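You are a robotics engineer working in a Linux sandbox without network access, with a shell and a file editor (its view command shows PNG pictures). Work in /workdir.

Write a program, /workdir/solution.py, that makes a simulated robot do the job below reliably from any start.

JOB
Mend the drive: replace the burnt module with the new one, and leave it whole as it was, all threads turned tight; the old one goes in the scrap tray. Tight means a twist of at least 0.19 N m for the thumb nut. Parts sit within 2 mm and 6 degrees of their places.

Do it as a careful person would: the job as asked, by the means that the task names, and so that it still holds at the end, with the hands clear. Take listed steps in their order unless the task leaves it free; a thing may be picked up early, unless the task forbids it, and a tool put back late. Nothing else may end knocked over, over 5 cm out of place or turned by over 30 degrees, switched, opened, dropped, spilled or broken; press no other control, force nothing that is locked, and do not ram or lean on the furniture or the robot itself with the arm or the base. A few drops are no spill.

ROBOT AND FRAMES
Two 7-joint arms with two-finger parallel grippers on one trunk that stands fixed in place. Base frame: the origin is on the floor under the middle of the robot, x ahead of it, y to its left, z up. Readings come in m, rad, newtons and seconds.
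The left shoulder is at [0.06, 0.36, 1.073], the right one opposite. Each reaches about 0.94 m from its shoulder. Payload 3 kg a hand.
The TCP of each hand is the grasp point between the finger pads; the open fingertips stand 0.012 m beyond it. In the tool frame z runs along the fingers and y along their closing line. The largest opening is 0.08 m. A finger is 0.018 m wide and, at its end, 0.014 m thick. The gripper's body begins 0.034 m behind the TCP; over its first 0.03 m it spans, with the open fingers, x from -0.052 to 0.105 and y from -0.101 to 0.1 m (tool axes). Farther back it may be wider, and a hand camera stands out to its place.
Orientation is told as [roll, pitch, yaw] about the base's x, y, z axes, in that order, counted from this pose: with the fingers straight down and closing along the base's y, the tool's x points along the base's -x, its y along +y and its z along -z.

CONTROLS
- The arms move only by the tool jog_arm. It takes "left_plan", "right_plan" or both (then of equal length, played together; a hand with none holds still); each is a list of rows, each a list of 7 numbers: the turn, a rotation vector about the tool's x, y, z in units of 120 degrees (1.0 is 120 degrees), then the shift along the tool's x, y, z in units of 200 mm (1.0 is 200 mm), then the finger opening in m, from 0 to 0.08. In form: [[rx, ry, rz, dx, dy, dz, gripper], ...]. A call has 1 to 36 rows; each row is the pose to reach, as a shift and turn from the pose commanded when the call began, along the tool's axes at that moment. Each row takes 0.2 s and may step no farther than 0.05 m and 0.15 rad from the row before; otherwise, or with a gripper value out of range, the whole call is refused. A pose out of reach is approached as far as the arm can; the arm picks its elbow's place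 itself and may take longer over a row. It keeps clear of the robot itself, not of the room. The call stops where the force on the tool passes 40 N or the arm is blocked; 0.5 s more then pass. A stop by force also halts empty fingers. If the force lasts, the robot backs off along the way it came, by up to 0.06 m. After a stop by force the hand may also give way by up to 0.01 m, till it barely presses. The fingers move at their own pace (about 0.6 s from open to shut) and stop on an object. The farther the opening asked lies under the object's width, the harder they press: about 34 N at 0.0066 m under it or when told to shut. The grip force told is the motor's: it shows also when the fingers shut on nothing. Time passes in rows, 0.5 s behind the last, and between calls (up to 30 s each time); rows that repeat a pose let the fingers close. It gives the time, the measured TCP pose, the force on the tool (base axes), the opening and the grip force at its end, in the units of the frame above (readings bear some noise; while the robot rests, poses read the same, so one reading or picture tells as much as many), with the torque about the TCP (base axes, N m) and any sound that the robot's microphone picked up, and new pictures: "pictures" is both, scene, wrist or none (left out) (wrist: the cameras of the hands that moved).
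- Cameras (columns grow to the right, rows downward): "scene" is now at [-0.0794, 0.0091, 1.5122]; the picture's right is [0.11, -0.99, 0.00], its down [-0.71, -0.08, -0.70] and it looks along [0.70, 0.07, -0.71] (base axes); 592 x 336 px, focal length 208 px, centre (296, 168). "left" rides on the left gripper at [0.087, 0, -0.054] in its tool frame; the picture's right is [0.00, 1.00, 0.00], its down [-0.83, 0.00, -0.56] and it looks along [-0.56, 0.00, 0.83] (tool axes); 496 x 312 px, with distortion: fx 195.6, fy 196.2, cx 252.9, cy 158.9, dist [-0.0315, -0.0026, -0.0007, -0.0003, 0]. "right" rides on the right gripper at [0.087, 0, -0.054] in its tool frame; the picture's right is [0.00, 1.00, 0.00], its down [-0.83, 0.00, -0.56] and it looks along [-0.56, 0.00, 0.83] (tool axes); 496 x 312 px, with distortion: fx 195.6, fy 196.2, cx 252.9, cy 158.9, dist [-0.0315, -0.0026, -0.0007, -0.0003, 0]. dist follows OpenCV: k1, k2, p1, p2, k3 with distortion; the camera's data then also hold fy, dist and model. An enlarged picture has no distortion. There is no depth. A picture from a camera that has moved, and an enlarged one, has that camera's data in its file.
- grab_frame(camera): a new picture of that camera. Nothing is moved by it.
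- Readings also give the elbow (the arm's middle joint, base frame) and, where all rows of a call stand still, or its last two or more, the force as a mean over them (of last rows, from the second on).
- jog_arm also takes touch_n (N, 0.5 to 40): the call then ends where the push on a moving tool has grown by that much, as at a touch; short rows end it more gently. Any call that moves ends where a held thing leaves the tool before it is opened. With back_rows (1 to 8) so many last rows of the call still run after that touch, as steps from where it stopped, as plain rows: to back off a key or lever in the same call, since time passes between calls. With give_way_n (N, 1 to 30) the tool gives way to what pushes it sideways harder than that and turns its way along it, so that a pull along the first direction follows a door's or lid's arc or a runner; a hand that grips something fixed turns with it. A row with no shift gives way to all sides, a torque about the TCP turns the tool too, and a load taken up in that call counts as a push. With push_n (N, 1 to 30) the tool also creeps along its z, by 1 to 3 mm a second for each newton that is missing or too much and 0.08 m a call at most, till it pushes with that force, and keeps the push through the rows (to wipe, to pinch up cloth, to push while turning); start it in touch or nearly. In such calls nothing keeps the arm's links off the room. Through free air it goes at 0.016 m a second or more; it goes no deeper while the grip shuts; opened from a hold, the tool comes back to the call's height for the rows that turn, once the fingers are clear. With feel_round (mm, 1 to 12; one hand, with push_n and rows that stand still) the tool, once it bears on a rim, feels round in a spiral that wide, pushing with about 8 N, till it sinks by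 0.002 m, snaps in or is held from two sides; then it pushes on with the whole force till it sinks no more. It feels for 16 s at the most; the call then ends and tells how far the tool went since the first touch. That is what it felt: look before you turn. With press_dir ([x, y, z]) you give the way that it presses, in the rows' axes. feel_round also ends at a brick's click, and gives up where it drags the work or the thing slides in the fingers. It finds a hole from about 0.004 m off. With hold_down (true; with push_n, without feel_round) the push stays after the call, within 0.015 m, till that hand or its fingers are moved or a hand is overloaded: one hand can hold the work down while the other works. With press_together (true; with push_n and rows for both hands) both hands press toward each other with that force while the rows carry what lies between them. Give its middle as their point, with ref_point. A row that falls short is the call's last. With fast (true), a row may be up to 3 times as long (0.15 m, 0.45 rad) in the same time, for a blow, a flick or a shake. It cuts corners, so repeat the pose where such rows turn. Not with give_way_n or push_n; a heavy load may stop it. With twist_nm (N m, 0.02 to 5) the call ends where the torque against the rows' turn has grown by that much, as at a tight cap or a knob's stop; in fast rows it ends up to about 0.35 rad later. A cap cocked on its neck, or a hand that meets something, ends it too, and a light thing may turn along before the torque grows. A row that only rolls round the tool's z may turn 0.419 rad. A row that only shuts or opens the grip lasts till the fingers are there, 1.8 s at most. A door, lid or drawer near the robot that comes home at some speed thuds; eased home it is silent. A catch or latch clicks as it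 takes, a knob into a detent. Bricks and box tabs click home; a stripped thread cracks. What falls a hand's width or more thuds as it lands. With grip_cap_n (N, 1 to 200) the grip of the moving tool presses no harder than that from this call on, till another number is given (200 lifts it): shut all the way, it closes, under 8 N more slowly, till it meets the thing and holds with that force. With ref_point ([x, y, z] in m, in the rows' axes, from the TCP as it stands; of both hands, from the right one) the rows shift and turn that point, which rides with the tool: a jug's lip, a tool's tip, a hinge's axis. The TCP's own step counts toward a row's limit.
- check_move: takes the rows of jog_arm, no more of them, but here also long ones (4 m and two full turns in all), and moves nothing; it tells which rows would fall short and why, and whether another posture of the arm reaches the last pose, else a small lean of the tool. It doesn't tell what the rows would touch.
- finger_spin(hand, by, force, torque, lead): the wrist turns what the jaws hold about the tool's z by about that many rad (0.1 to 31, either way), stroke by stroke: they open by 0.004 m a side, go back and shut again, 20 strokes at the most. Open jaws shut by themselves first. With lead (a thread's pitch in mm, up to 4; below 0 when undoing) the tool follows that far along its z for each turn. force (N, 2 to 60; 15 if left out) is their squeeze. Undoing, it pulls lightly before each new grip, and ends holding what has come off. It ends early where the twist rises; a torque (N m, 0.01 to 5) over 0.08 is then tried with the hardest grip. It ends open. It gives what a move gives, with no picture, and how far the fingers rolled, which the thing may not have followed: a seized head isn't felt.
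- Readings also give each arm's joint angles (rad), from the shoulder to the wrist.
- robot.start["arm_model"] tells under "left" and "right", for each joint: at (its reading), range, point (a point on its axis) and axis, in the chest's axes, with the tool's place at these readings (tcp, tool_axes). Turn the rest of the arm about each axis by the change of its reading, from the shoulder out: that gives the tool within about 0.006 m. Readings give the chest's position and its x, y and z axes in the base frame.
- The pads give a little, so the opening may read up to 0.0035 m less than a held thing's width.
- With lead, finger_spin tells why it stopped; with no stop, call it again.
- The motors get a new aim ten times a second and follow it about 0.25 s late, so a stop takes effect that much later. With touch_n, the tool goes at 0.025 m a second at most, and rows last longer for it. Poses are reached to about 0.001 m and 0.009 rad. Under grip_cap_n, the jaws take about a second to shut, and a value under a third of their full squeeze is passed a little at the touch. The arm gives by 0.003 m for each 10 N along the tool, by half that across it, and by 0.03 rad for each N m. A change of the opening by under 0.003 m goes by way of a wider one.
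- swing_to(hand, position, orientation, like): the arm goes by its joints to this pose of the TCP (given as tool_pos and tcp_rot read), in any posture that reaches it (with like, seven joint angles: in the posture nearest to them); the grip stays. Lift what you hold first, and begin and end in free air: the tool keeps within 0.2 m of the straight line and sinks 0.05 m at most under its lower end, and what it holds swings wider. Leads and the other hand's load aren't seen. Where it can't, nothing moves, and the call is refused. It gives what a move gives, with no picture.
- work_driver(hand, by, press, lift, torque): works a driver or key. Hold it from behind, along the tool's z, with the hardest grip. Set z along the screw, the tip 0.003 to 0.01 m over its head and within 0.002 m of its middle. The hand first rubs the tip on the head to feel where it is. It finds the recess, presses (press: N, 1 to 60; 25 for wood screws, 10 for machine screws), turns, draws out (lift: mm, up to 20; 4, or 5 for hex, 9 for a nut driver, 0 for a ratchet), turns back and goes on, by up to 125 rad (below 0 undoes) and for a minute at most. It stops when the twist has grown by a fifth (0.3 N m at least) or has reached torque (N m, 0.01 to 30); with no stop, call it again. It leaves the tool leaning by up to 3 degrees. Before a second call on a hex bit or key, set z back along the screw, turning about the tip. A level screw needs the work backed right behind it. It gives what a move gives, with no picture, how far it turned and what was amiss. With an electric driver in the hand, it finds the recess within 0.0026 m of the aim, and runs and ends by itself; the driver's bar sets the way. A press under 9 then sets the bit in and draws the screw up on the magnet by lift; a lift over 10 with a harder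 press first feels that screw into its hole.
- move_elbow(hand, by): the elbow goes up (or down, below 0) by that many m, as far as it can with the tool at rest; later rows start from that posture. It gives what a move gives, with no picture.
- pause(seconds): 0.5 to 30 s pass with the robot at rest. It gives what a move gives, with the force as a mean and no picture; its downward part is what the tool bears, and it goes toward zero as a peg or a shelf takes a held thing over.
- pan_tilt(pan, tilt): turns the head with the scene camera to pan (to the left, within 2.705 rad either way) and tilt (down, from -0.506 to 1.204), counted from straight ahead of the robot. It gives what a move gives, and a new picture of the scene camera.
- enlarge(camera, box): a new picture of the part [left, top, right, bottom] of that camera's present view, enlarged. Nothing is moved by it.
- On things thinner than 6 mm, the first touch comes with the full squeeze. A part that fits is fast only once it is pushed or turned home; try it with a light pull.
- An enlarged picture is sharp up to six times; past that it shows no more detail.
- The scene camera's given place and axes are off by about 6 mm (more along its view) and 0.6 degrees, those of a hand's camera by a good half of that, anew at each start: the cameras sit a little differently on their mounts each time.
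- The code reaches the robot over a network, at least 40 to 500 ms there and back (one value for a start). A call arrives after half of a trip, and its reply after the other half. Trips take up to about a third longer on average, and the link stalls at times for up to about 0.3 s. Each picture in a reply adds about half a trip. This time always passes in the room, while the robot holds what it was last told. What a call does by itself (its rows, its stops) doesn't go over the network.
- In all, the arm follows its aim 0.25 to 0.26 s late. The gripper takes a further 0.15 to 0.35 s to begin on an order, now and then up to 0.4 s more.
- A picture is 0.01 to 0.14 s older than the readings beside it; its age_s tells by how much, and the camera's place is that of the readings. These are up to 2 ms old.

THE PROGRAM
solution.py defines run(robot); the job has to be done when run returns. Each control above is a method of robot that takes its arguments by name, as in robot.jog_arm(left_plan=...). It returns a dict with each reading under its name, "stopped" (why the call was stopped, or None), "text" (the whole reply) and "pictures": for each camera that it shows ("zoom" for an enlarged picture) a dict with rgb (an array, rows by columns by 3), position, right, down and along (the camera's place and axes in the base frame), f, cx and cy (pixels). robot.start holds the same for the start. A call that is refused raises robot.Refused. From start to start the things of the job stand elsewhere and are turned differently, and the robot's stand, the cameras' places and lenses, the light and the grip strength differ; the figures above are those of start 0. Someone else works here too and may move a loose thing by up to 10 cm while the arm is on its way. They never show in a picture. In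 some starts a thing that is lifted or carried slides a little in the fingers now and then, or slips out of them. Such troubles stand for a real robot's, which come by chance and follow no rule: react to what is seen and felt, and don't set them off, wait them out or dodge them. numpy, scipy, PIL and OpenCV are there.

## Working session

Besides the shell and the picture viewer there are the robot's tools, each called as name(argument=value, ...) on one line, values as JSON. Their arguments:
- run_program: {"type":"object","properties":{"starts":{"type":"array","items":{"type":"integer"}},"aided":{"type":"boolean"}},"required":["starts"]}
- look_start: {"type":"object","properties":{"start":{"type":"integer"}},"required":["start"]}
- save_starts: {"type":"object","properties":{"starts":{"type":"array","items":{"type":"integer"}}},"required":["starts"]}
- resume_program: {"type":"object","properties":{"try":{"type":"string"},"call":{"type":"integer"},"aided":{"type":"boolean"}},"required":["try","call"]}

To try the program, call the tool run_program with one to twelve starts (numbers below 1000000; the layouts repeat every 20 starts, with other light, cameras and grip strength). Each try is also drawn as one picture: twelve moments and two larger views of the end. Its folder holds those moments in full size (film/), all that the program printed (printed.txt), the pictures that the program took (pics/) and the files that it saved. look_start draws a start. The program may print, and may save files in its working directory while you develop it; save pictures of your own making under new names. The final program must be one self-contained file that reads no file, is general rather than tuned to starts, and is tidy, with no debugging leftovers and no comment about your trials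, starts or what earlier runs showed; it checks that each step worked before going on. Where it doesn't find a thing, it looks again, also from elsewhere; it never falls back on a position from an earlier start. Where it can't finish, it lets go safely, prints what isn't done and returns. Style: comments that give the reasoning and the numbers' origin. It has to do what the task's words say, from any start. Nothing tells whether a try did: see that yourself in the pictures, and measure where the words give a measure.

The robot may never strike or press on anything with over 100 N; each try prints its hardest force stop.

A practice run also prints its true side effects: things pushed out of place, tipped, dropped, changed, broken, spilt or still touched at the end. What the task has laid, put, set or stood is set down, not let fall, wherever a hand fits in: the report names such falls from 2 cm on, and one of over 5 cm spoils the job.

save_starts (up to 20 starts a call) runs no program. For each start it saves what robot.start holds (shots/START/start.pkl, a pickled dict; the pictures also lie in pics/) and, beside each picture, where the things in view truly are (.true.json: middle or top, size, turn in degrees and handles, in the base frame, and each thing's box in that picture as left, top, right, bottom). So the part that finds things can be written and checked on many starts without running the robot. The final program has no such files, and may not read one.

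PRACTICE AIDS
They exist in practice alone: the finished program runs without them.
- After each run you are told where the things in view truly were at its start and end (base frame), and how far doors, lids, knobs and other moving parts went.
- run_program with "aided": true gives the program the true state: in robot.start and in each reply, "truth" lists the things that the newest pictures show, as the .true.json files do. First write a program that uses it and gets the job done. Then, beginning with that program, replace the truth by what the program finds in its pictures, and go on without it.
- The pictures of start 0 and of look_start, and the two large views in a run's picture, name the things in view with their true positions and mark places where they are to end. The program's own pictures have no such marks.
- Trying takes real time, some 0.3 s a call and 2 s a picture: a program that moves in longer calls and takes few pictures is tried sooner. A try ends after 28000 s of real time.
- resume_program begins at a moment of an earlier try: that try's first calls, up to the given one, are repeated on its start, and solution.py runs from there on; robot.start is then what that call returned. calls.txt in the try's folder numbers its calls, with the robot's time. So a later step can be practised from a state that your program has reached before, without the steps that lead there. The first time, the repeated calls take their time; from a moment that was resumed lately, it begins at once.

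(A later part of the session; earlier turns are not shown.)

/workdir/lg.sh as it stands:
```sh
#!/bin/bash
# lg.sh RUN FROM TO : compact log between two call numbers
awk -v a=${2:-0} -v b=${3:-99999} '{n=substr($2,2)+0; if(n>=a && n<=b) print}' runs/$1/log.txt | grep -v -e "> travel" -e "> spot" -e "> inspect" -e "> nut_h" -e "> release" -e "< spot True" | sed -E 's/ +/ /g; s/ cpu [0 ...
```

```bash
cd /workdir; cat src/d_hand.py src/f_look.py
```

```text
# ---------------------------------------------------------------- the hand

WIDE = 0.08
SHOULDER, SHOULDER_HEIGHT = np.array([0.06, 0.36]), 1.073
STRETCHED = 0.80  # with the fingers down the left arm ends at 0.805 m from its shoulder
REACH = 0.78  # up to here it moves freely
WRIST_MIDDLE = -0.75  # the last joint runs from -3.65 to 2.08 rad
WRIST_PLAY = 2.35  # a stroke from -3.1 to 1.6 rad is six of the nut's eight flats
FINGERS_DOWN = turn((0, np.pi, 0))
HOUSING = grid(spread(0.07, 0.007), spread(0.07, 0.007), [-0.07])  # it reaches some 0.095 m from the wrist's middle


class Trouble(Exception):
    """A step went wrong; it may be tried again."""


def tool(position, yaw, lean=0.0, slope=0.0):
    """A tool pose with the fingers down. The camera trails the heading; lean tips the hand towards it.

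    slope is that of the closing line.
    """
    return standing(position, yaw) @ turn((slope, 0, 0)) @ FINGERS_DOWN @ turn((0, -lean, 0))


def backed(pose, back, up):
    """The tool pose drawn back, level, to its camera's side, and raised."""
    yaw = yaw_of(pose)
    return frame((-back * np.cos(yaw), -back * np.sin(yaw), up)) @ pose


def bearing(position):
    """The heading at which the last joint reads zero; it was read off the arm at several places."""
    return np.arctan2(position[1] - SHOULDER[1], position[0] - SHOULDER[0]) - 0.06


def wrist_of(pose):
    return WRIST_MIDDLE + wrap(yaw_of(pose) - bearing(pose[:3, 3]) - WRIST_MIDDLE)


def wrist_centre(pose):
    """By the arm's model it lies 0.207 m behind the TCP, and from there 0.088 m aside, towards the shoulder."""
    aside = carry(inv(pose), (*SHOULDER, SHOULDER_HEIGHT))[:2]
    return carry(pose, (*(0.088 * aside / length(aside)), -0.207))


def stretch_of(pose):
    """How far the arm is stretched, told as the reach of an upright hand."""
    return length(wrist_centre(pose) - (*SHOULDER, SHOULDER_HEIGHT)) + 0.088


def underside(pose, cloud):
    """A cloud of points that rides on the tool, with those under the wrist's housing, in the base frame."""
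    return np.vstack([carry(pose, cloud), wrist_centre(pose) + HOUSING])


def within_reach(position):
    out = np.array(position[:2]) - SHOULDER
    return np.array([*(SHOULDER + out * min(1, REACH / length(out))), position[2]])


class Hand:
    """One arm's moves and readings."""

    def __init__(self, robot, side):
        self.robot, self.side, self.opening = robot, side, WIDE
        self.read(robot.start)

    def read(self, reply):
        axes = Rotation.from_euler("xyz", reply[self.side + "_tcp_rot"]).as_matrix()
        self.pose = frame(reply[self.side + "_tool_pos"], axes) @ FINGERS_DOWN
        self.gap = reply[self.side + "_finger_gap"]
        self.wrist = reply[self.side + "_joint angles"][6]
        self.twist = reply[self.side + "_torque"][2]  # what a nut sets against being tightened

    def play(self, rows, **options):
        """Run rows of (turn in rad, shift in m, opening). Returns why they were stopped, if so."""
        plan = [[float(value) for value in (*np.divide(spin, 120 * DEG), *np.divide(shift, 0.2), opening)]
                for spin, shift, opening in rows]
        reply = self.robot.jog_arm(**{self.side + "_plan": plan}, **options)
        self.read(reply)
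        self.opening = rows[-1][2]
        return reply["stopped"]

    def way(self, path, step, angle):
        """Poses from the present one (left out) through those of the path, at most step and angle apart."""
        poses, wrist = [], self.wrist - WRIST_MIDDLE
        for start, end in zip((self.pose, *path), path):
            swing = wrap(yaw_of(end) - yaw_of(start))
            wrist += swing + bearing(start[:3, 3]) - bearing(end[:3, 3])
            if abs(swing) > 0.5:  # the long way round, if the last joint's range asks for it
                swing, wrist = swing + wrap(wrist) - wrist, wrap(wrist)
            first, last = (turn(-UP * yaw_of(pose)) @ frame(axes=pose[:3, :3]) for pose in (start, end))
            tip, shift = rotvec_of(inv(first) @ last), end[:3, 3] - start[:3, 3]
            count = int(np.ceil(max(length(shift) / step, np.hypot(swing, length(tip)) / angle, 1)))
            poses += [standing(start[:3, 3] + share * shift, yaw_of(start) + share * swing) @ first @ turn(share * tip)
                      for share in np.arange(1, count + 1) / count]
        return poses

    def move(self, *path, opening=None, step=0.04, **options):
        """Go through the poses, counting from the measured pose. Returns why it was stopped, if so."""
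        opening = self.opening if opening is None else opening
        poses = self.way(path, step, 0.12)
        while poses:
            rows = []
            while poses and len(rows) < 36 and (not rows or length(rows[-1][0]) < 2.8):
                aim = poses.pop(0)
                ahead = inv(self.pose) @ aim
                rows.append((rotvec_of(ahead), ahead[:3, 3], opening))
            stopped = self.play(rows, **options)
            distance, angle = apart(self.pose, aim)
            if stopped or distance > 0.009 or angle > 0.1:
                return stopped or "the pose is out of reach"
            poses = poses and self.way(poses[:1], step, 0.12) + poses[1:]
        return None

    def straighten(self):
        """At a joint's end the arm swings its elbow out and stays so, but the headings count on a high elbow."""
        if tilt_of(self.pose) > 155 * DEG and abs(wrap(self.wrist - wrist_of(self.pose))) > 0.4:
            self.read(self.robot.move_elbow(hand=self.side, by=0.3))

    def grip(self, opening, **options):
        return self.play([((0, 0, 0), (0, 0, 0), opening)], **options)

    def advance(self, way):
        """Along the fingers, counted from the commanded pose: against something firm that makes a push."""
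        return self.play([((0, 0, 0), UP * way, self.opening)])

    def roll(self, angle, opening, pitch=0.0, step=0.41, **options):
        """Set the fingers, then roll about them (clockwise from above), following a thread of that pitch."""
        count = max(1, int(np.ceil(abs(angle) / step)))
        angles = np.linspace(0, angle, count + 1)[0 if opening != self.opening else 1:]
        return self.play([(UP * part, UP * part * pitch / (2 * np.pi), opening) for part in angles], **options)


# ---------------------------------------------------------------- knowing where things are

SEEN = 0.42  # true fits bear out over half of a thing's edges, chance fits a third at most
EXPECTED = 0.35  # enough for a fit just where the thing stood; deep shade takes some of the edges
GLIMPSED = 0.3  # enough for a find from afar, which a closer look checks
CONFIRMED = 3.5  # evidence from three close pictures; a nut gives 6 or more, clutter 2
LEVEL = np.array([0, 0, 0.03, 2 * MM, 2 * MM, 0])  # freedom of a thing that stands on a known height
LOOSE = np.array([0.12, 0.12, 0.05, 3 * MM, 3 * MM, 4 * MM])  # of a thing that lies anyhow
PINCHED = np.array([0.005, 0.05, 0.005, 2 * MM, 0.4 * MM, 2 * MM])  # between the pads, in the tool's axes
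MOUNT = np.array([0.006, 0.006, 0.006, 4 * MM, 4 * MM, 5 * MM])  # the hand camera's stated error
SPARE = 0.014  # height kept free under hand and load, which may slide some 5 mm in the fingers

# How a fallen part may be tipped, as (axis, angle): onto a face, or else propped on something.
LYING = [(0, 0), (0, 180), (0, 90), (90, 90)]
LEANING = [(axis, angle) for axis in (0, 90) for angle in range(18, 180, 18) if angle != 90]


class Scene:
    """The things of the job, the looking for them, and moves that keep clear of them."""

    def __init__(self, robot):
        self.robot, self.hand, self.bench = robot, Hand(robot, "left"), Bench()
        self.lens = robot.start["pictures"]["left"]
        self.mount, self.balance, self.offsets = frame(), 1.0, []
        self.grasped = 0.0  # the fingers' gap when they took their load
        self.drive = Thing("drive", drive_shape(), (150, 110, 20), ("blue", "yellow"), symmetry=1)
        self.tray = Thing("scrap tray", tray_shape(), (110, 90, 25), ("red",))
        self.plate = Thing("spares plate", plate_shape(), (70, 60, 8), ("pink", "copper"))
        self.burnt, self.new = module("burnt module", ("dark",)), module("new module", ("copper",), ("pale",))
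        self.burnt.is_scrap = True
        self.layers = [layer("heat sink", sink_shape(), 24, ("pale", "dark"), 34, 20),
                       layer("fan", fan_shape(), 15, ("dark", "red"), 58, 14.5),
                       layer("finger guard", guard_shape(), 10, ("yellow",), 73, 13.5)]
        self.nuts = [thumb_nut("first nut", 1), thumb_nut("second nut", -1)]
        self.supports = [self.drive, self.tray, self.plate]
        self.parts = [self.burnt, self.new, *self.layers, *self.nuts]
        for part in (self.burnt, *self.layers, *self.nuts):
            part.carrier, part.local = self.drive, part.seat
        self.note_offset(self.lens)

    @property
    def held(self):
        return next((part for part in self.parts if part.carrier is self.hand), None)

    def group(self, thing):
        """The thing and what it carries."""
        return [thing] + [part for part in self.parts if part.carrier is thing]

    def bodies(self, but=()):
        """(shape, pose) of what stands on the bench and has been found."""
        return [(thing.shape, thing.pose) for thing in (*self.supports, *self.parts)
                if thing not in but and thing.carrier is not self.hand and not thing.lost
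                and (thing.carrier or thing).local is not None]

    # ------------------------------------------------------------ pictures

    def note_offset(self, picture):
        """The camera's told pose is steadier than the tool's reading, so the tool's pose is taken from it."""
        told = Camera(picture, self.mount).told
        self.offsets.append(inv(self.hand.pose) @ told)
        mean = np.mean(self.offsets, 0)
        self.offset = frame(mean[:3, 3], Rotation.from_matrix(mean[:3, :3]).as_matrix())
        self.hand.pose = told @ inv(self.offset)

    def look(self, points=None):
        """A picture of the hand's camera, enlarged round the points if any are given."""
        if points is None:
            picture = self.robot.grab_frame(camera="left")["pictures"]["left"]
        else:
            camera = Camera(self.lens, self.mount)
            camera.told = self.hand.pose @ self.offset
            pixels = np.clip(camera.project(points), 0, camera.size)
            half = camera.size / 2 * np.clip((np.ptp(pixels, axis=0) / camera.size).max(), 0.25, 1)
            middle = np.clip((pixels.min(0) + pixels.max(0)) / 2, half, camera.size - half)
            box = [int(round(side)) for side in (*(middle - half), *(middle + half))]
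            picture = self.robot.enlarge(camera="left", box=box)["pictures"]["zoom"]
        self.note_offset(picture)
        view = View(picture, self.mount, self.balance)
        view.hand = [(fingers_shape(self.hand.gap), self.hand.pose)]
        if self.held:
            view.hand.append((self.held.shape, self.held.pose))
        return view

    def look_at(self, thing, margin=0.012):
        around = grid([-margin, margin], [-margin, margin], [-margin / 2, margin / 2])
        points = np.vstack([hull for member in self.group(thing) for hull in member.shape.hulls(member.pose)])
        return self.look((points[:, None] + around).reshape(-1, 3))

    # ------------------------------------------------------------ fitting

    def match(self, views, thing, poses, shifts, step, freedom, axes=None, keep=3):
        """The best fit of the thing near any of the poses and shifts."""
        parts = [(member.shape, frame() if member is thing else member.local) for member in self.group(thing)]
        for view in views:
            view.others = self.bodies(but=self.group(thing))
        fits = [refine(views, parts, pose, freedom, axes, slack=max(0.6 * step, 1.5 * MM))
                for pose in poses[:1] + scan(views, parts, poses, shifts, step, keep)]
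        fits = [fit._replace(share=fit.share * max(self.colour_share(view, thing, fit.pose) for view in views))
                for fit in fits]
        return max(fits, key=evidence)

    @staticmethod
    def colour_share(view, thing, pose):
        """1 if the thing's colours cover a good part of it. Glare and mirrored mat may take the rest."""
        points = carry(pose, (thing.filling(thing.size[1] / 8) - UP * thing.size[2]) * (0.8, 0.8, 0.5) + UP * thing.size[2])
        points = points[view.shows(points)]
        if len(points) < 10:
            return 0.0
        return min(1.0, sample(view.coloured(*thing.colours), view.project(points)[None]).mean() / 0.25)

    @staticmethod
    def turned_as_before(thing, pose):
        """Of the poses that look alike, the one nearest to how the thing stood (or to the base's axes)."""
        before = frame() if thing.local is None else thing.pose
        count = thing.symmetry or 360
        return min((pose @ turn(UP * 2 * np.pi * k / count) for k in range(count)), key=lambda p: apart(p, before)[1])

    def spot(self, thing, view=None):
        """Measure a thing that stands about where it is expected. False if it doesn't.

        A grille or a tray that is shifted still fits half of its edges. So the scan is wide, and it is
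        made anew round a fit that lies far out.
        """
        view = view or self.look_at(thing)
        step = 2 * MM
        swings = spread(8 * DEG, min(4 * DEG, 2 * step / thing.size[0])) if thing.symmetry else [0]
        freedom = LEVEL * (1, 1, 0, 1, 1, 1) if not thing.symmetry and tilt_of(thing.pose) < DEG else LEVEL
        if tilt_of(self.hand.pose) < 170 * DEG:  # at a flat view, a small error in height would make a large one ahead
            freedom = freedom + np.concatenate([0 * UP, 0.5 * MM * UP])
        shifts = grid(*[spread(0.006 + thing.size[0] / 6, step)] * 2, [0])
        pose = thing.pose
        for _ in range(3):
            poses = [standing(pose[:3, 3], yaw) @ frame(axes=pose[:3, :3]) for yaw in sorted(swings, key=abs)]
            fit = self.match([view], thing, poses, shifts, step, freedom)
            if not fit.share or np.all(np.array(apart(fit.pose, pose)) < (5 * MM, 5 * DEG)):
                break
            pose = fit.pose
        if fit.share < (EXPECTED if apart(fit.pose, thing.pose)[0] < 2.5 * MM else SEEN):
            return False
        if len(self.group(thing)) > 1:  # what it carries has some play, so its own edges have the last word
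            view.others = self.bodies(but=[thing])
            own = refine([view], [(thing.shape, frame())], fit.pose, freedom, slack=0.6 * MM)
            fit = own if own.share else fit
        thing.put(raised(fit.pose, thing.pose[2, 3] - fit.pose[2, 3]), thing.carrier)
        return True

    def nut_height(self, nut, view):
        """How high over its seat the nut stands on its stud, or None if it isn't there."""
        seat = self.drive.pose @ nut.seat
        freedom = np.array([0.01, 0.01, 0, 0.2 * MM, 0.2 * MM, 2 * MM])
        fit = self.match([view], nut, [seat], grid([0], [0], np.arange(-2, 12) * MM), MM, freedom)
        if fit.share < SEEN:
            return None
        height = fit.pose[2, 3] - seat[2, 3]
        nut.put(standing(seat[:3, 3] + UP * height, yaw_of(nut.pose)), self.drive)
        return height

    def inspect_load(self):
        """Measure how the load sits in the fingers; it may have slid or swung about the closing line."""
        thing = self.held
        view = self.look_at(thing)
        view.hand = view.hand[:1]
        for swing, slide in ((20 * DEG, 9 * MM), (60 * DEG, 15 * MM)):
            poses = [self.hand.pose @ turn((0, part, 0)) @ thing.local for part in sorted(spread(swing, 4 * DEG), key=abs)]
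            shifts = grid(spread(slide, 1.5 * MM), [0], spread(slide, 1.5 * MM)) @ self.hand.pose[:3, :3].T
            fit = self.match([view], thing, poses, shifts, 1.5 * MM, PINCHED, self.hand.pose, keep=4)
            if fit.share >= SEEN:
                thing.put(fit.pose, self.hand)
                return True
        return False

    # ------------------------------------------------------------ searching

    def likely_places(self, view, thing, colours):
        """Where patches of the thing's colours and size lie, as points on whatever is under them."""
        unhidden, half = view.unhidden(self.bodies(but=self.supports + self.group(thing))), thing.size[2] / 2
        chart = self.bench.chart(view, view.coloured(*colours) * unhidden, half)
        chart *= self.bench.top & (self.bench.strangers == 0)
        side = thing.size[1] / self.bench.CELL
        patch = cv2.GaussianBlur(chart, (0, 0), side / 3) - cv2.GaussianBlur(chart, (0, 0), side)
        rows, columns = np.nonzero((patch == cv2.dilate(patch, np.ones((int(side) | 1,) * 2))) & (patch > 0.06))
        relief = self.bench.relief(self.bodies(but=self.group(thing)) if thing in self.parts else [], 0)
        places = []
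        for k in np.argsort(-patch[rows, columns])[:5]:
            low = self.bench.places[rows[k], columns[k]] + UP * half
            ray = low + np.outer(np.linspace(0.1, 0, 101) / (view.eye[2] - low[2]), view.eye - low)
            floor = self.bench.at(relief, ray)
            sunk = ray[:, 2] - half - floor
            hit = np.argmax((sunk < 1e-5) & (sunk > -2 * MM))  # a ray that runs into a wall goes on behind it
            places.append(np.array([*ray[hit, :2], floor[hit]]))
        return places

    @staticmethod
    def attitudes(thing, tips, step):
        """The thing on the origin, tipped in each of these ways and at all headings."""
        poses = []
        for tipped in (thing.laid(*tip) for tip in tips):
            sweep = 2 * np.pi / (thing.symmetry or 360) if abs(tipped[2, 2]) > 0.99 else 2 * np.pi
            poses += [turn(UP * yaw) @ tipped for yaw in np.arange(0, sweep, min(15 * DEG, 2.5 * step / thing.size[0]))]
        return poses

    def search(self, view, thing, tips=LYING[:1]):
        """Fits of the thing at the likely places of the picture."""
        reach, step = 0.006 + thing.size[0] / 4, MM + thing.size[0] / 48  # glare takes a part of the patch
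        shifts, poses = grid(spread(reach, step), spread(reach, step), [0]), self.attitudes(thing, tips, step)
        return [self.match([view], thing, [frame(place) @ pose for pose in poses], shifts, step, LEVEL, keep=2 + len(tips))
                for place in self.likely_places(view, thing, thing.top_colours if len(tips) == 1 else thing.colours)]

    def notice(self, thing, view):
        """Update a thing's place from a wide picture, if that should show it."""
        if thing.local is not None and view.shows(thing.middle[None]).any() and not self.spot(thing, view):
            fit = max(self.search(view, thing), key=evidence, default=NO_FIT)
            if fit.share >= SEEN:
                thing.put(self.turned_as_before(thing, fit.pose))

    def seek(self, thing):
        """Find a thing that was moved or has fallen: from above its last place, then from round about."""
        last, is_part, checked = thing.pose, thing in self.parts, []
        if is_part:
            thing.lose()
        if thing is self.drive:  # its studs may now be anywhere round the hand
            self.go(raised(self.hand.pose, max(0, BENCH + 0.2 - self.hand.pose[2, 3])), step=0.025)
        for ahead, aside, wrist in ((0, 0, -0.5), (0, 0, -2.6), (0, 0, 1.4), (-0.12, 0.15, -0.5), (-0.12, -0.15, -0.5),
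                                    (0.1, 0.15, 0), (0.1, -0.15, -1)):
            heading = standing(last[:3, 3], bearing(last[:3, 3]) + wrist)
            self.travel(tool(within_reach([*carry(heading, (ahead - 0.03, aside, 0))[:2], BENCH + 0.2]), yaw_of(heading)))
            view = self.look()
            if is_part:  # these may have been moved as well, and the part may lie on one of them
                for support in self.supports:
                    self.notice(support, view)
            fits = self.search(view, thing, LYING if is_part else LYING[:1])
            if is_part and not ahead:  # most often it has dropped straight down, perhaps along the studs
                near = self.look(last[:3, 3] + grid([-0.06, 0.06], [-0.06, 0.06], [BENCH - last[2, 3], 0]))
                drops = grid(spread(9 * MM, 3 * MM), spread(9 * MM, 3 * MM), np.arange(BENCH - last[2, 3], 3 * MM, 3 * MM))
                fits += [self.match([near], thing, [last], drops, 3 * MM, LOOSE), *self.search(near, thing, LYING)]
            fits = [fit for fit in fits if fit.share >= GLIMPSED]
            for fit in sorted(fits, key=lambda fit: -evidence(fit) / (0.2 + apart(fit.pose, last)[0]))[:3]:
                middle = carry(fit.pose, UP * thing.size[2] / 2)
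                if all(length(middle - other) > 0.012 for other in checked):
                    checked.append(middle)
                    if self.confirm(thing, fit.pose):
                        return
        raise Trouble(f"the {thing.name} isn't found")

    def confirm(self, thing, pose):
        """Check a find from close by. For a part, pictures from three sides settle how it lies."""
        before = thing.pose
        thing.put(self.turned_as_before(thing, pose))
        if thing not in self.parts:
            self.hover(thing, yaw_of(self.hand.pose))
            if self.spot(thing):
                return True
            thing.put(before)
            return False
        views = []
        for wrist in np.array([-2.1, 0, 2.1]) * (1 if self.hand.wrist < WRIST_MIDDLE else -1):
            self.hover(thing, bearing(thing.middle) + WRIST_MIDDLE + wrist)
            views.append(self.look_at(thing, 0.02))
        poses = [frame(thing.middle - carry(pose, UP * thing.size[2] / 2)) @ pose
                 for pose in self.attitudes(thing, LYING + LEANING, 4 * MM)]
        shifts = grid(spread(0.012, 4 * MM), spread(0.012, 4 * MM), spread(0.008, 4 * MM))
        fit = self.match(views, thing, [thing.pose, *poses], shifts, 4 * MM, LOOSE, keep=12)
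        thing.put(before)
        in_drive = carry(inv(self.drive.pose) @ fit.pose, UP * thing.size[2] / 2) - UP * self.drive.size[2] / 2
        is_sunk = thing.shape.lowest(fit.pose) < BENCH - 3 * MM or np.all(np.abs(in_drive) < self.drive.size / 2)
        if evidence(fit) < CONFIRMED or fit.share < SEEN or is_sunk:
            thing.lose()
            return False
        thing.put(self.turned_as_before(thing, self.right_way_up(views, thing, fit.pose)))
        return True

    @staticmethod
    def right_way_up(views, thing, pose):
        """A layer looks much alike either way up. The few edges that differ tell best in close fits to each picture."""
        parts = [(thing.shape, frame())]
        flipped = refine(views, parts, pose @ frame(UP * thing.size[2]) @ turn((np.pi, 0, 0)), LOOSE, slack=0.8 * MM).pose
        return max(pose, flipped, key=lambda way: sum(max(0, evidence(refine([view], parts, way, LOOSE / 5, slack=0.6 * MM)))
                                                      for view in views))

    # ------------------------------------------------------------ moving about

    def cloud(self, opening):
        """The hand and its load as points in the tool's frame."""
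        if self.held:
            return np.vstack([hand_cloud(self.hand.gap), carry(self.held.local, self.held.filling(4 * MM))])
        return np.vstack([hand_cloud(opening), hand_cloud(self.hand.gap)])

    def check_load(self):
        thing = self.held
        if thing and self.hand.gap < self.grasped - 0.006:
            thing.lose()
            raise Trouble(f"the {thing.name} slipped out of the fingers")

    def go(self, *path, **options):
        """A move through free air."""
        stopped = self.hand.move(*path, **options)
        self.check_load()
        if stopped:
            raise Trouble(f"the arm was stopped: {stopped}")

    def touch(self, target, force, step=2 * MM):
        """A slow move that ends at a touch. Returns how far it fell short."""
        self.hand.move(target, step=step, touch_n=force)
        self.check_load()
        return self.hand.pose[2, 3] - target[2, 3]

    def settle(self, target):
        """The joints stick, so a move ends up to some mm off; small moves take that out."""
        for _ in range(3):
            self.go(target, step=0.01)
            distance, angle = apart(self.hand.pose, target)
            if distance < 0.7 * MM and angle < 0.008:
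                return
        if distance > 3 * MM or angle > 0.03:
            raise Trouble("the hand doesn't get to its place")

    def travel(self, target, opening=None):
        """Go to a pose across the bench. Far out, a hand that leans can't swing round; it does so upright."""
        self.hand.straighten()
        ends = self.hand.pose, target
        if max(map(stretch_of, self.hand.way([target], 0.008, 0.07))) > max(REACH, *map(stretch_of, ends)) + 0.01:
            for end in ends:
                self.skim(self.cleared(tool(within_reach(end[:3, 3]), yaw_of(end)), self.hand.opening), None)
        self.skim(target, opening)

    def cleared(self, pose, opening):
        """The tool pose, raised as far as hand and load need."""
        room = self.bench.headroom(self.bench.relief(self.bodies(), 8 * MM), underside(pose, self.cloud(opening)))
        return raised(pose, max(0, SPARE - room))

    def skim(self, target, opening):
        """Go there as low as is safe, so that a load that slips has no long fall."""
        cloud = self.cloud(self.hand.opening if opening is None else opening)
        relief = np.maximum(self.bench.relief(self.bodies(), 8 * MM), BENCH + 0.014)  # the tray may have been moved
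        poses = [self.hand.pose, *self.hand.way([target], 0.008, 0.07)]
        lowest = np.array([pose[2, 3] - self.bench.headroom(relief, underside(pose, cloud)) + SPARE for pose in poses])
        lowest[1:-1] = np.maximum(lowest[1:-1], np.maximum(lowest[:-2], lowest[2:]))  # the arm cuts corners
        lowest[[0, -1]] = np.maximum(lowest[[0, -1]], (poses[0][2, 3], target[2, 3]))
        corners = [0]  # of a string drawn taut over these heights
        while corners[-1] < len(poses) - 1:
            slopes = (lowest[corners[-1] + 1:] - lowest[corners[-1]]) / np.arange(1, len(poses) - corners[-1])
            corners.append(len(poses) - 1 - int(np.argmax(np.round(slopes[::-1], 5))))
        path = [raised(poses[k], lowest[k] - poses[k][2, 3]) for k in corners] + [target]
        path = [pose for last, pose in zip(poses[:1] + path, path) if pose is target or max(apart(last, pose)) > 1e-3]
        self.go(*path, opening=opening, step=0.025 if self.held else 0.04)

    def hover(self, thing, yaw):
        """Stand over the thing where the camera sees all of it between the fingers."""
        top = max(member.shape.highest(member.pose) for member in self.group(thing.carrier or thing))
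        place = within_reach([*thing.middle[:2], top + 0.05])
        wrist = np.clip(wrap(yaw - bearing(place) - WRIST_MIDDLE), -WRIST_PLAY - 0.3, WRIST_PLAY + 0.3)
        pose = tool(place, bearing(place) + WRIST_MIDDLE + wrist)
        self.travel(self.cleared(pose, WIDE), None if self.held else WIDE)

    def is_free(self, pose, opening, margin=MM):
        """Whether the open hand can come straight down to the pose, with that much to spare."""
        points, sky = underside(pose, hand_cloud(opening)), pose[:3, 3] + 10 * UP
        return (self.bench.headroom(BENCH + self.bench.strangers, points) > MM
                and not any(shape.hides(place, points, sky, margin).any() for shape, place in self.bodies()))

    def awkwardness(self, pose, cloud, relief):
        """A cost, about in m of extra way, for a tool pose that is cramped, far out or much turned."""
        return (30 * max(0, -self.bench.headroom(relief, underside(pose, cloud)))
                + 30 * max(0, stretch_of(pose) - REACH)
                + 2 * max(0, abs(wrist_of(pose) - WRIST_MIDDLE) - WRIST_PLAY - 0.2)
                + 0.02 * abs(wrist_of(pose) - self.hand.wrist))
```

```bash
cd /workdir; cat dev/inject3.py; ./lg.sh 058_start11 0 9999 | grep -n -B3 "TROUBLE something is in the way\|TROUBLE the arm was" | cut -c1-200 | tail -50; echo; ./lg.sh 058_start15 374 400 | grep -v match
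```

```text
# ---- practice only: let go of the load now and then, and pretend that the fingers have no room
for _n in ('drag_out',): _wrap(Job, _n)
_ALL = ['first nut', 'second nut', 'finger guard', 'fan', 'heat sink', 'burnt module', 'new module']
_rng = None; _drops = {}; _plan = None; _force = set()
def _init(self):
    global _rng, _plan
    if _rng is None:
        _rng = np.random.default_rng(int(abs(self.lens['position'][1]) * 1e4) + 7)
        _plan = {_ALL[k]: 0.3 for k in _rng.choice(5, 1, replace=False)}; _plan.update({'burnt module': 0.45, 'new module': 0.6}); L('PLAN', _plan)
_go = Scene.go
def _go2(self, *path, **options):
    _init(self); t = self.held
    if t and t.name in _plan and not _drops.get(t.name) and apart(self.hand.pose, path[-1])[0] > 0.008 and _rng.random() < _plan[t.name]:
        _drops[t.name] = 1; _force.add(t.name)
        poses = self.hand.way(path, 0.005, 0.05); k = _rng.integers(len(poses) // 3, len(poses))
        self.hand.move(*poses[k % 4:k + 1:4], step=0.03)
        L('INJECT drop', t.name, _p(t.pose)); self.hand.grip(self.hand.gap + 0.004); self.hand.move(raised(self.hand.pose, 0.012), step=0.004); self.hand.gap = 0.0
        self.check_load()
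    return _go(self, *path, **options)
Scene.go = _go2
_locate = Job.locate
def _locate2(self, thing, goal):
    _locate(self, thing, goal)
    if thing.name in _force and not (thing in self.nuts and self.is_on_stud(thing)):
        _force.discard(thing.name); a = thing.pose; L('INJECT drag', thing.name, _p(a))
        self.drag_out(thing); b = thing.middle; _locate(self, thing, goal)
        m = carry(a, UP * thing.size[2] / 2)
        builtins.print('DRAG', thing.name, 'z %.0f tilt %.0f' % (thing.shape.lowest(a) * 1e3 - 740, tilt_of(a) / DEG), 'hand', np.round((b - m)[:2] * 1e3), 'part', np.round((thing.middle - m) * 1e3), 'tilt %.0f' % (tilt_of(thing.pose) / DEG))
Job.locate = _locate2
401-589.1 #249 < held True new module tool off grip [-18.7 0.1 28.7] [1.000e-01 1.557e+02 1.000e-01] ERR [0.1 2.5 0.6] y77.1 tilt 102
402-589.1 #249 > set_down
403-592.1 #250 jog n12 rz0.00 d [-16.8 0.8 16.9] g0.0 {'touch_n': 5} -> [743.6 289.5 775.6] j7 -1.24 gap 39.3 F [-0.4, 0.4, -0.6] Tz 0.0 STOP stopped in row 10 (left hand): the arm was blocked (
404:592.1 #250 !! TROUBLE something is in the way under the new module
--
410-594.2 #252 < held True new module tool off grip [-18.4 -0.1 27.9] [1.00e-01 1.65e+02 1.00e-01] ERR [0.1 0.2 0.3] y0.2 tilt 102
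411-594.2 #252 > set_down
412-596.3 #253 jog n5 rz-0.00 d [-2.1 0.6 5.] g0.0 -> [709.2 280.7 789.7] j7 -1.17 gap 39.3 F [-0.3, 0.1, -1.5] Tz 0.0 STOP stopped in row 5 (left hand): the arm was blocked; the commanded pose 
413:596.3 #253 !! TROUBLE the arm was stopped: stopped in row 5 (left hand): the arm was blocked; the commanded pose is now the measured one
--
419-599.2 #255 < held True new module tool off grip [-17.1 0.1 27.2] [0. 163.8 0.] ERR [0.5 -0.2 1.8] y7.2 tilt 92
420-599.2 #255 > set_down
421-601.7 #256 jog n12 rz-0.00 d [-19.8 0.2 13.1] g0.0 {'touch_n': 5} -> [733.5 263.4 773.8] j7 -1.28 gap 39.3 F [-0.2, 0.6, -0.7] Tz 0.01 TOUCH7ged by as much 
422:601.7 #256 !! TROUBLE something is in the way under the new module
--
428-604.0 #258 < held True new module tool off grip [-14.8 -0.2 25.9] [-1.000e-01 1.664e+02 -1.000e-01] ERR [-0.5 -0.8 3.9] y-6.2 tilt 93
429-604.0 #258 > set_down
430-607.1 #259 jog n12 rz-0.00 d [-18.9 -0.2 13.6] g0.0 {'touch_n': 5} -> [722.8 324.1 765.3] j7 -1.29 gap 39.3 F [0.0, -0.5, 1.2] Tz -0.01 TOUCH11ged by as muc 
431:607.1 #259 !! TROUBLE something is in the way under the new module
--
437-610.0 #261 < held True new module tool off grip [-13.8 -0.5 25.3] [-1.000e-01 1.673e+02 -1.000e-01] ERR [0.2 -1.1 5.2] y-4.6 tilt 96
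438-610.0 #261 > set_down
439-613.0 #262 jog n12 rz-0.01 d [-19.3 0. 12.8] g0.0 {'touch_n': 5} -> [698.5 310.8 765.] j7 -1.12 gap 39.3 F [0.9, -0.9, 0.4] Tz 0.03 TOUCH10ged by as muc 
440:613.0 #262 !! TROUBLE something is in the way under the new module
--
447-619.0 #264 > set_down
448-620.6 #265 jog n3 rz-0.00 d [-3. 0.6 1.7] g0.0 -> [690.7 260.6 774.5] j7 -0.66 gap 39.3 F [-0.2, -0.1, -0.6] Tz 0.01 
449-622.9 #266 jog n10 rz0.00 d [-13.5 -0.7 12.2] g0.0 {'touch_n': 5} -> [692.4 261. 765.6] j7 -0.67 gap 39.3 F [0.3, 0.0, -0.5] Tz -0.03 TOUCH8ged by as much 
450:622.9 #266 !! TROUBLE something is in the way under the new module
--
456-624.9 #268 < held True new module tool off grip [-13.5 -0.6 24.4] [-1.000e-01 1.704e+02 0.000e+00] ERR [-1.6 -0.9 4.8] y-0.7 tilt 98
457-624.9 #268 > set_down
458-627.8 #269 jog n11 rz-0.00 d [-16.6 0.1 13.6] g0.0 {'touch_n': 5} -> [671.5 290.8 765.3] j7 -0.90 gap 39.3 F [-0.7, 0.7, -0.2] Tz -0.01 TOUCH9ged by as much 
459:627.8 #269 !! TROUBLE something is in the way under the new module

1066.2 #374 jog n17 rz-1.85 d [-32.4 0.3 114.2] g80.0 -> [581.7 3.8 826.3] j7 1.22 gap 79.5 F [-0.1, -0.7, -0.2] Tz 0.0 
1071.9 #376 jog n21 rz2.10 d [1. 0.2 -32.4] g80.0 -> [581.5 2.5 859.6] j7 -0.67 gap 79.5 F [0.3, 0.5, -0.3] Tz -0.02 
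1077.4 #378 jog n19 rz2.10 d [1.3 -0.2 33.] g80.0 -> [580.2 3.5 826.5] j7 -2.55 gap 79.5 F [0.6, 0.0, 0.0] Tz 0.0 
1077.4 #379 < confirm True (581.6 2.4 759.7 y-147.4 t0.8) ERR [0.7 0.4 -0.3] y0.6 tilt 0
1077.4 #379 > take new module
1091.5 #380 jog n25 rz-2.49 d [-36.5 -27.4 23.7] g50.0 -> [555.5 44.5 801.8] j7 -0.58 gap 49.8 F [0.0, 0.3, -0.6] Tz 0.0 
1093.0 #381 jog n3 rz0.00 d [-24.4 -0.4 16.3] g50.0 -> [571.4 18.1 793.7] j7 -0.54 gap 49.8 F [-0.8, 0.8, 0.5] Tz 0.0 
1094.1 #382 jog n1 rz-0.00 d [2.9 0.3 -0.1] g50.0 -> [570.6 20.4 792.4] j7 -0.54 gap 49.8 F [-0.6, 0.2, -0.7] Tz 0.0 
1095.2 #383 jog n1 rz-0.00 d [0.2 -0.3 -0.7] g50.0 -> [570.2 20.1 793.8] j7 -0.53 gap 49.8 F [0.6, 0.0, -0.1] Tz -0.01 
1096.9 #384 jog n4 rz0.00 d [1. 0.2 15.9] g50.0 {'touch_n': 10} -> [571.8 18.2 778.2] j7 -0.53 gap 49.8 F [-0.3, -0.3, 0.1] Tz -0.02 
1098.0 #385 jog n1 rz0.01 d [-1.1 -0.1 0.3] g50.0 -> [572.4 17.5 778.5] j7 -0.54 gap 49.8 F [-0.1, 1.0, -0.8] Tz 0.0 
1100.0 #386 jog n1 rz0.00 d [0. 0. 0.] g0.0 -> [572.5 17.6 778.5] j7 -0.54 gap 38.9 F [0.5, 0.4, 0.0] Tz 0.0 
1100.0 #386 > lift
1101.7 #387 jog n4 rz-0.00 d [-4.7 -0.1 -16.3] g0.0 {'touch_n': 8} -> [572.3 17.5 795.3] j7 -0.53 gap 38.9 F [-0.2, -0.3, -0.2] Tz -0.01 
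1103.6 #388 jog n5 rz-0.00 d [57.6 -0. -16.8] g0.0 -> [539.6 66.7 793.9] j7 -0.60 gap 38.9 F [0.7, -0.6, -1.7] Tz -0.03 
1103.6 #389 < held True new module tool off grip [-0.3 0.1 0.4] [-0. 0.5 0.1] ERR [-0.2 1.1 0.5] y0.4 tilt 0
1105.8 #390 jog n2 rz-0.00 d [-0. 1.2 -2.4] g0.0 -> [540.9 68.6 795.8] j7 -0.61 gap 38.9 F [0.3, -0.2, 0.0] Tz -0.01 
1105.8 #391 < held True new module tool off grip [0.1 0.1 -0.5] [-0. 1.6 0.1] ERR [-0.5 0.3 -0.5] y0.4 tilt 0
1108.4 #392 jog n4 rz-0.00 d [-48.5 -0.6 18.7] g0.0 -> [568.9 25. 792.8] j7 -0.52 gap 38.9 F [-0.4, 0.9, -0.3] Tz -0.02 
1108.4 #392 > line_up
1108.4 #393 < held True new module tool off grip [0.4 0. -0.8] [0. 1.8 -0.] ERR [0.4 0.2 -0.5] y-0.6 tilt 1
1111.6 #395 jog n1 rz-0.00 d [-4.7 -0.8 8.] g0.0 -> [570.9 19.1 785.7] j7 -0.51 gap 38.9 F [0.5, 0.4, -0.1] Tz 0.03 
1112.7 #396 jog n1 rz-0.00 d [-1. 0.3 -0.9] g0.0 -> [572.1 19.3 787.3] j7 -0.52 gap 38.9 F [0.1, -0.1, -1.4] Tz 0.01 
1113.9 #397 jog n1 rz0.00 d [-0.1 -0.9 0.5] g0.0 -> [570.9 18.1 786.8] j7 -0.52 gap 38.9 F [-0.6, 0.5, 0.2] Tz -0.04 
1115.0 #398 jog n1 rz0.00 d [0.6 0.8 1.8] g0.0 -> [571.6 19.1 784.9] j7 -0.52 gap 38.9 F [-0.1, 0.2, -0.2] Tz -0.01 
1116.9 #399 jog n5 rz0.00 d [1.3 -0.3 5.9] g0.0 {'touch_n': 10} -> [572.2 18.2 778.9] j7 -0.52 gap 38.9 F [-0.7, -0.3, -0.8] Tz 0.0 
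1118.2 #400 jog n2 rz0.00 d [1.1 -0.3 1.3] g0.0 {'touch_n': 6} -> [571.8 18. 778.8] j7 -0.52 gap 38.9 F [1.9, -0.8, 0.4] Tz 0.0 
```

```bash
cd /workdir; ./lg.sh 058_start0 0 9999 | grep -n "passed its\|STOP" | grep -v "sank\|held thing" | head; grep -n "passed its limit" runs/058_start0/log.txt | head -3; cat src/b_shapes.py | sed -n 120,220p
```

```text
172:298.0 #111 jog n4 rz-0.00 d [14.1 -5.1 0.] g0.0 {'touch_n': 12} -> [723.4 201.7 767.4] j7 -2.86 gap 8.0 F [0.0, -0.1, 0.3] Tz -0.01 STOP stopped in row 4 (left hand): the force on the tool p
209: 298.0 #111         jog n4 rz-0.00 d [14.1 -5.1  0. ] g0.0 {'touch_n': 12} -> [723.4 201.7 767.4] j7 -2.86 gap 8.0 F [0.0, -0.1, 0.3] Tz -0.01 STOP stopped in row 4 (left hand): the force on the tool passed its limit a 
    for screw in (-1.5, -0.5, 0.5, 1.5):
        shape.ring(-63.3, 24.8 + screw * 10.1, 32.2, 4.6)
    return shape


def module_shape():
    shape = Shape()
    shape.block(0, 0, 0, 12.4, 39.5, 31.7, 0.8)  # 40 x 32, less its rounded edges
    shape.block(0, 0, 12.4, 14, 34, 26)
    return shape


def layer_shape(height, dx=50, dy=50):
    """A square layer of the stack with its two lugs."""
    shape = Shape()
    shape.block(0, 0, 0, height, dx, dy)
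    for side in (-1, 1):
        shape.post(STUD_X * side, 0, 0, height, 16)
        shape.solid(27 * side, 0, 0, height, 8, 12)
        for z in (0, height):
            shape.ring(STUD_X * side, 0, z, 6.7)
    return shape


def sink_shape():
    shape = layer_shape(24, dx=51)
    shape.step = 4
    for fin in range(-4, 5):
        for side in (-0.5, 0.5):
            shape.line((5 * fin + side, -25, 24), (5 * fin + side, 25, 24))
    return shape


def fan_shape():
    shape = layer_shape(15)
    for z in (0, 15):
        shape.ring(0, 0, z, 47.1)
    shape.ring(0, 0, 14.8, 19.2)
    return shape


def guard_shape():
    shape = layer_shape(10, 50.3, 50.3)
    shape.solids = shape.solids[1:]  # it is hollow, and only the depth of its bars tells which way up it lies
    shape.walls(0, 10, 50.3, 50.3, 3.1)
    shape.solid(0, 0, 8, 10, 50, 50)
    for z in (0, 10):
        shape.rect(0, 0, z, 44, 44)
    shape.step = 4
    for bar, side, z in grid(range(-3, 4), (-1.05, 1.05), (8, 10)):
        shape.line((-22, 6 * bar + side, z), (22, 6 * bar + side, z))
    return shape


def nut_shape():
    shape = Shape()
    shape.post(0, 0, 5.4, 15, 26)
    shape.post(0, 0, 0, 5.4, 13)
    for z in (0, 15):
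        shape.ring(0, 0, z, 6.4)
    return shape


def tray_shape():
    shape = Shape(3)
    shape.solid(0, 0, 0, 4, 108, 88)
    shape.walls(2, 24.5, 110, 90, 2.4)
    for z, inset in ((1.5, 1), (24.5, 0), (24.5, 2.3), (4, 2.8)):  # rounded foot, rim, and floor
        shape.rect(0, 0, z, 110 - 2 * inset, 90 - 2 * inset, corner=7)
    return shape


def plate_shape():
    shape = Shape(2.5)
    shape.block(0, 0, 0, 8, 69.5, 59.5, 0.5)
    return shape


def fingers_shape(gap):
    """The fingers and their links in the tool's frame, as they hide things from the camera."""
    shape = Shape()
    for side in (-1, 1):
        shape.solid(0, side * (gap / MM / 2 + 7.5), -8, 12.5, 18, 14)
        shape.solid(0, side * (gap / MM / 2 + 19), -36, -6, 22, 24)
    return shape


@lru_cache(maxsize=16)
def hand_cloud(gap):
    """Points on the underside of the whole hand, in the tool's frame."""
    inner = gap / MM / 2
    fingers = grid(spread(9, 3), inner + np.linspace(0, 14, 6), [12, 4, -4, -12])
    links = np.vstack([grid(spread(9, 3), [inner + 14 + out], [-out]) for out in range(2, 34, 3)])
    body = grid(spread(20, 4), np.arange(0, 102, 4), [-34.5])
    back_box = grid(np.arange(-52, -20, 4), np.arange(0, 17, 4), [-45])
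    camera = grid(np.arange(21, 106, 4), np.arange(0, 25, 4), [-49])
    wrist = grid(spread(56, 8), np.arange(0, 57, 8), [-110, -180, -250])
    half = np.vstack([fingers, links, body, back_box, camera, wrist]) * MM
    return np.vstack([half, half * (1, -1, 1)])
```

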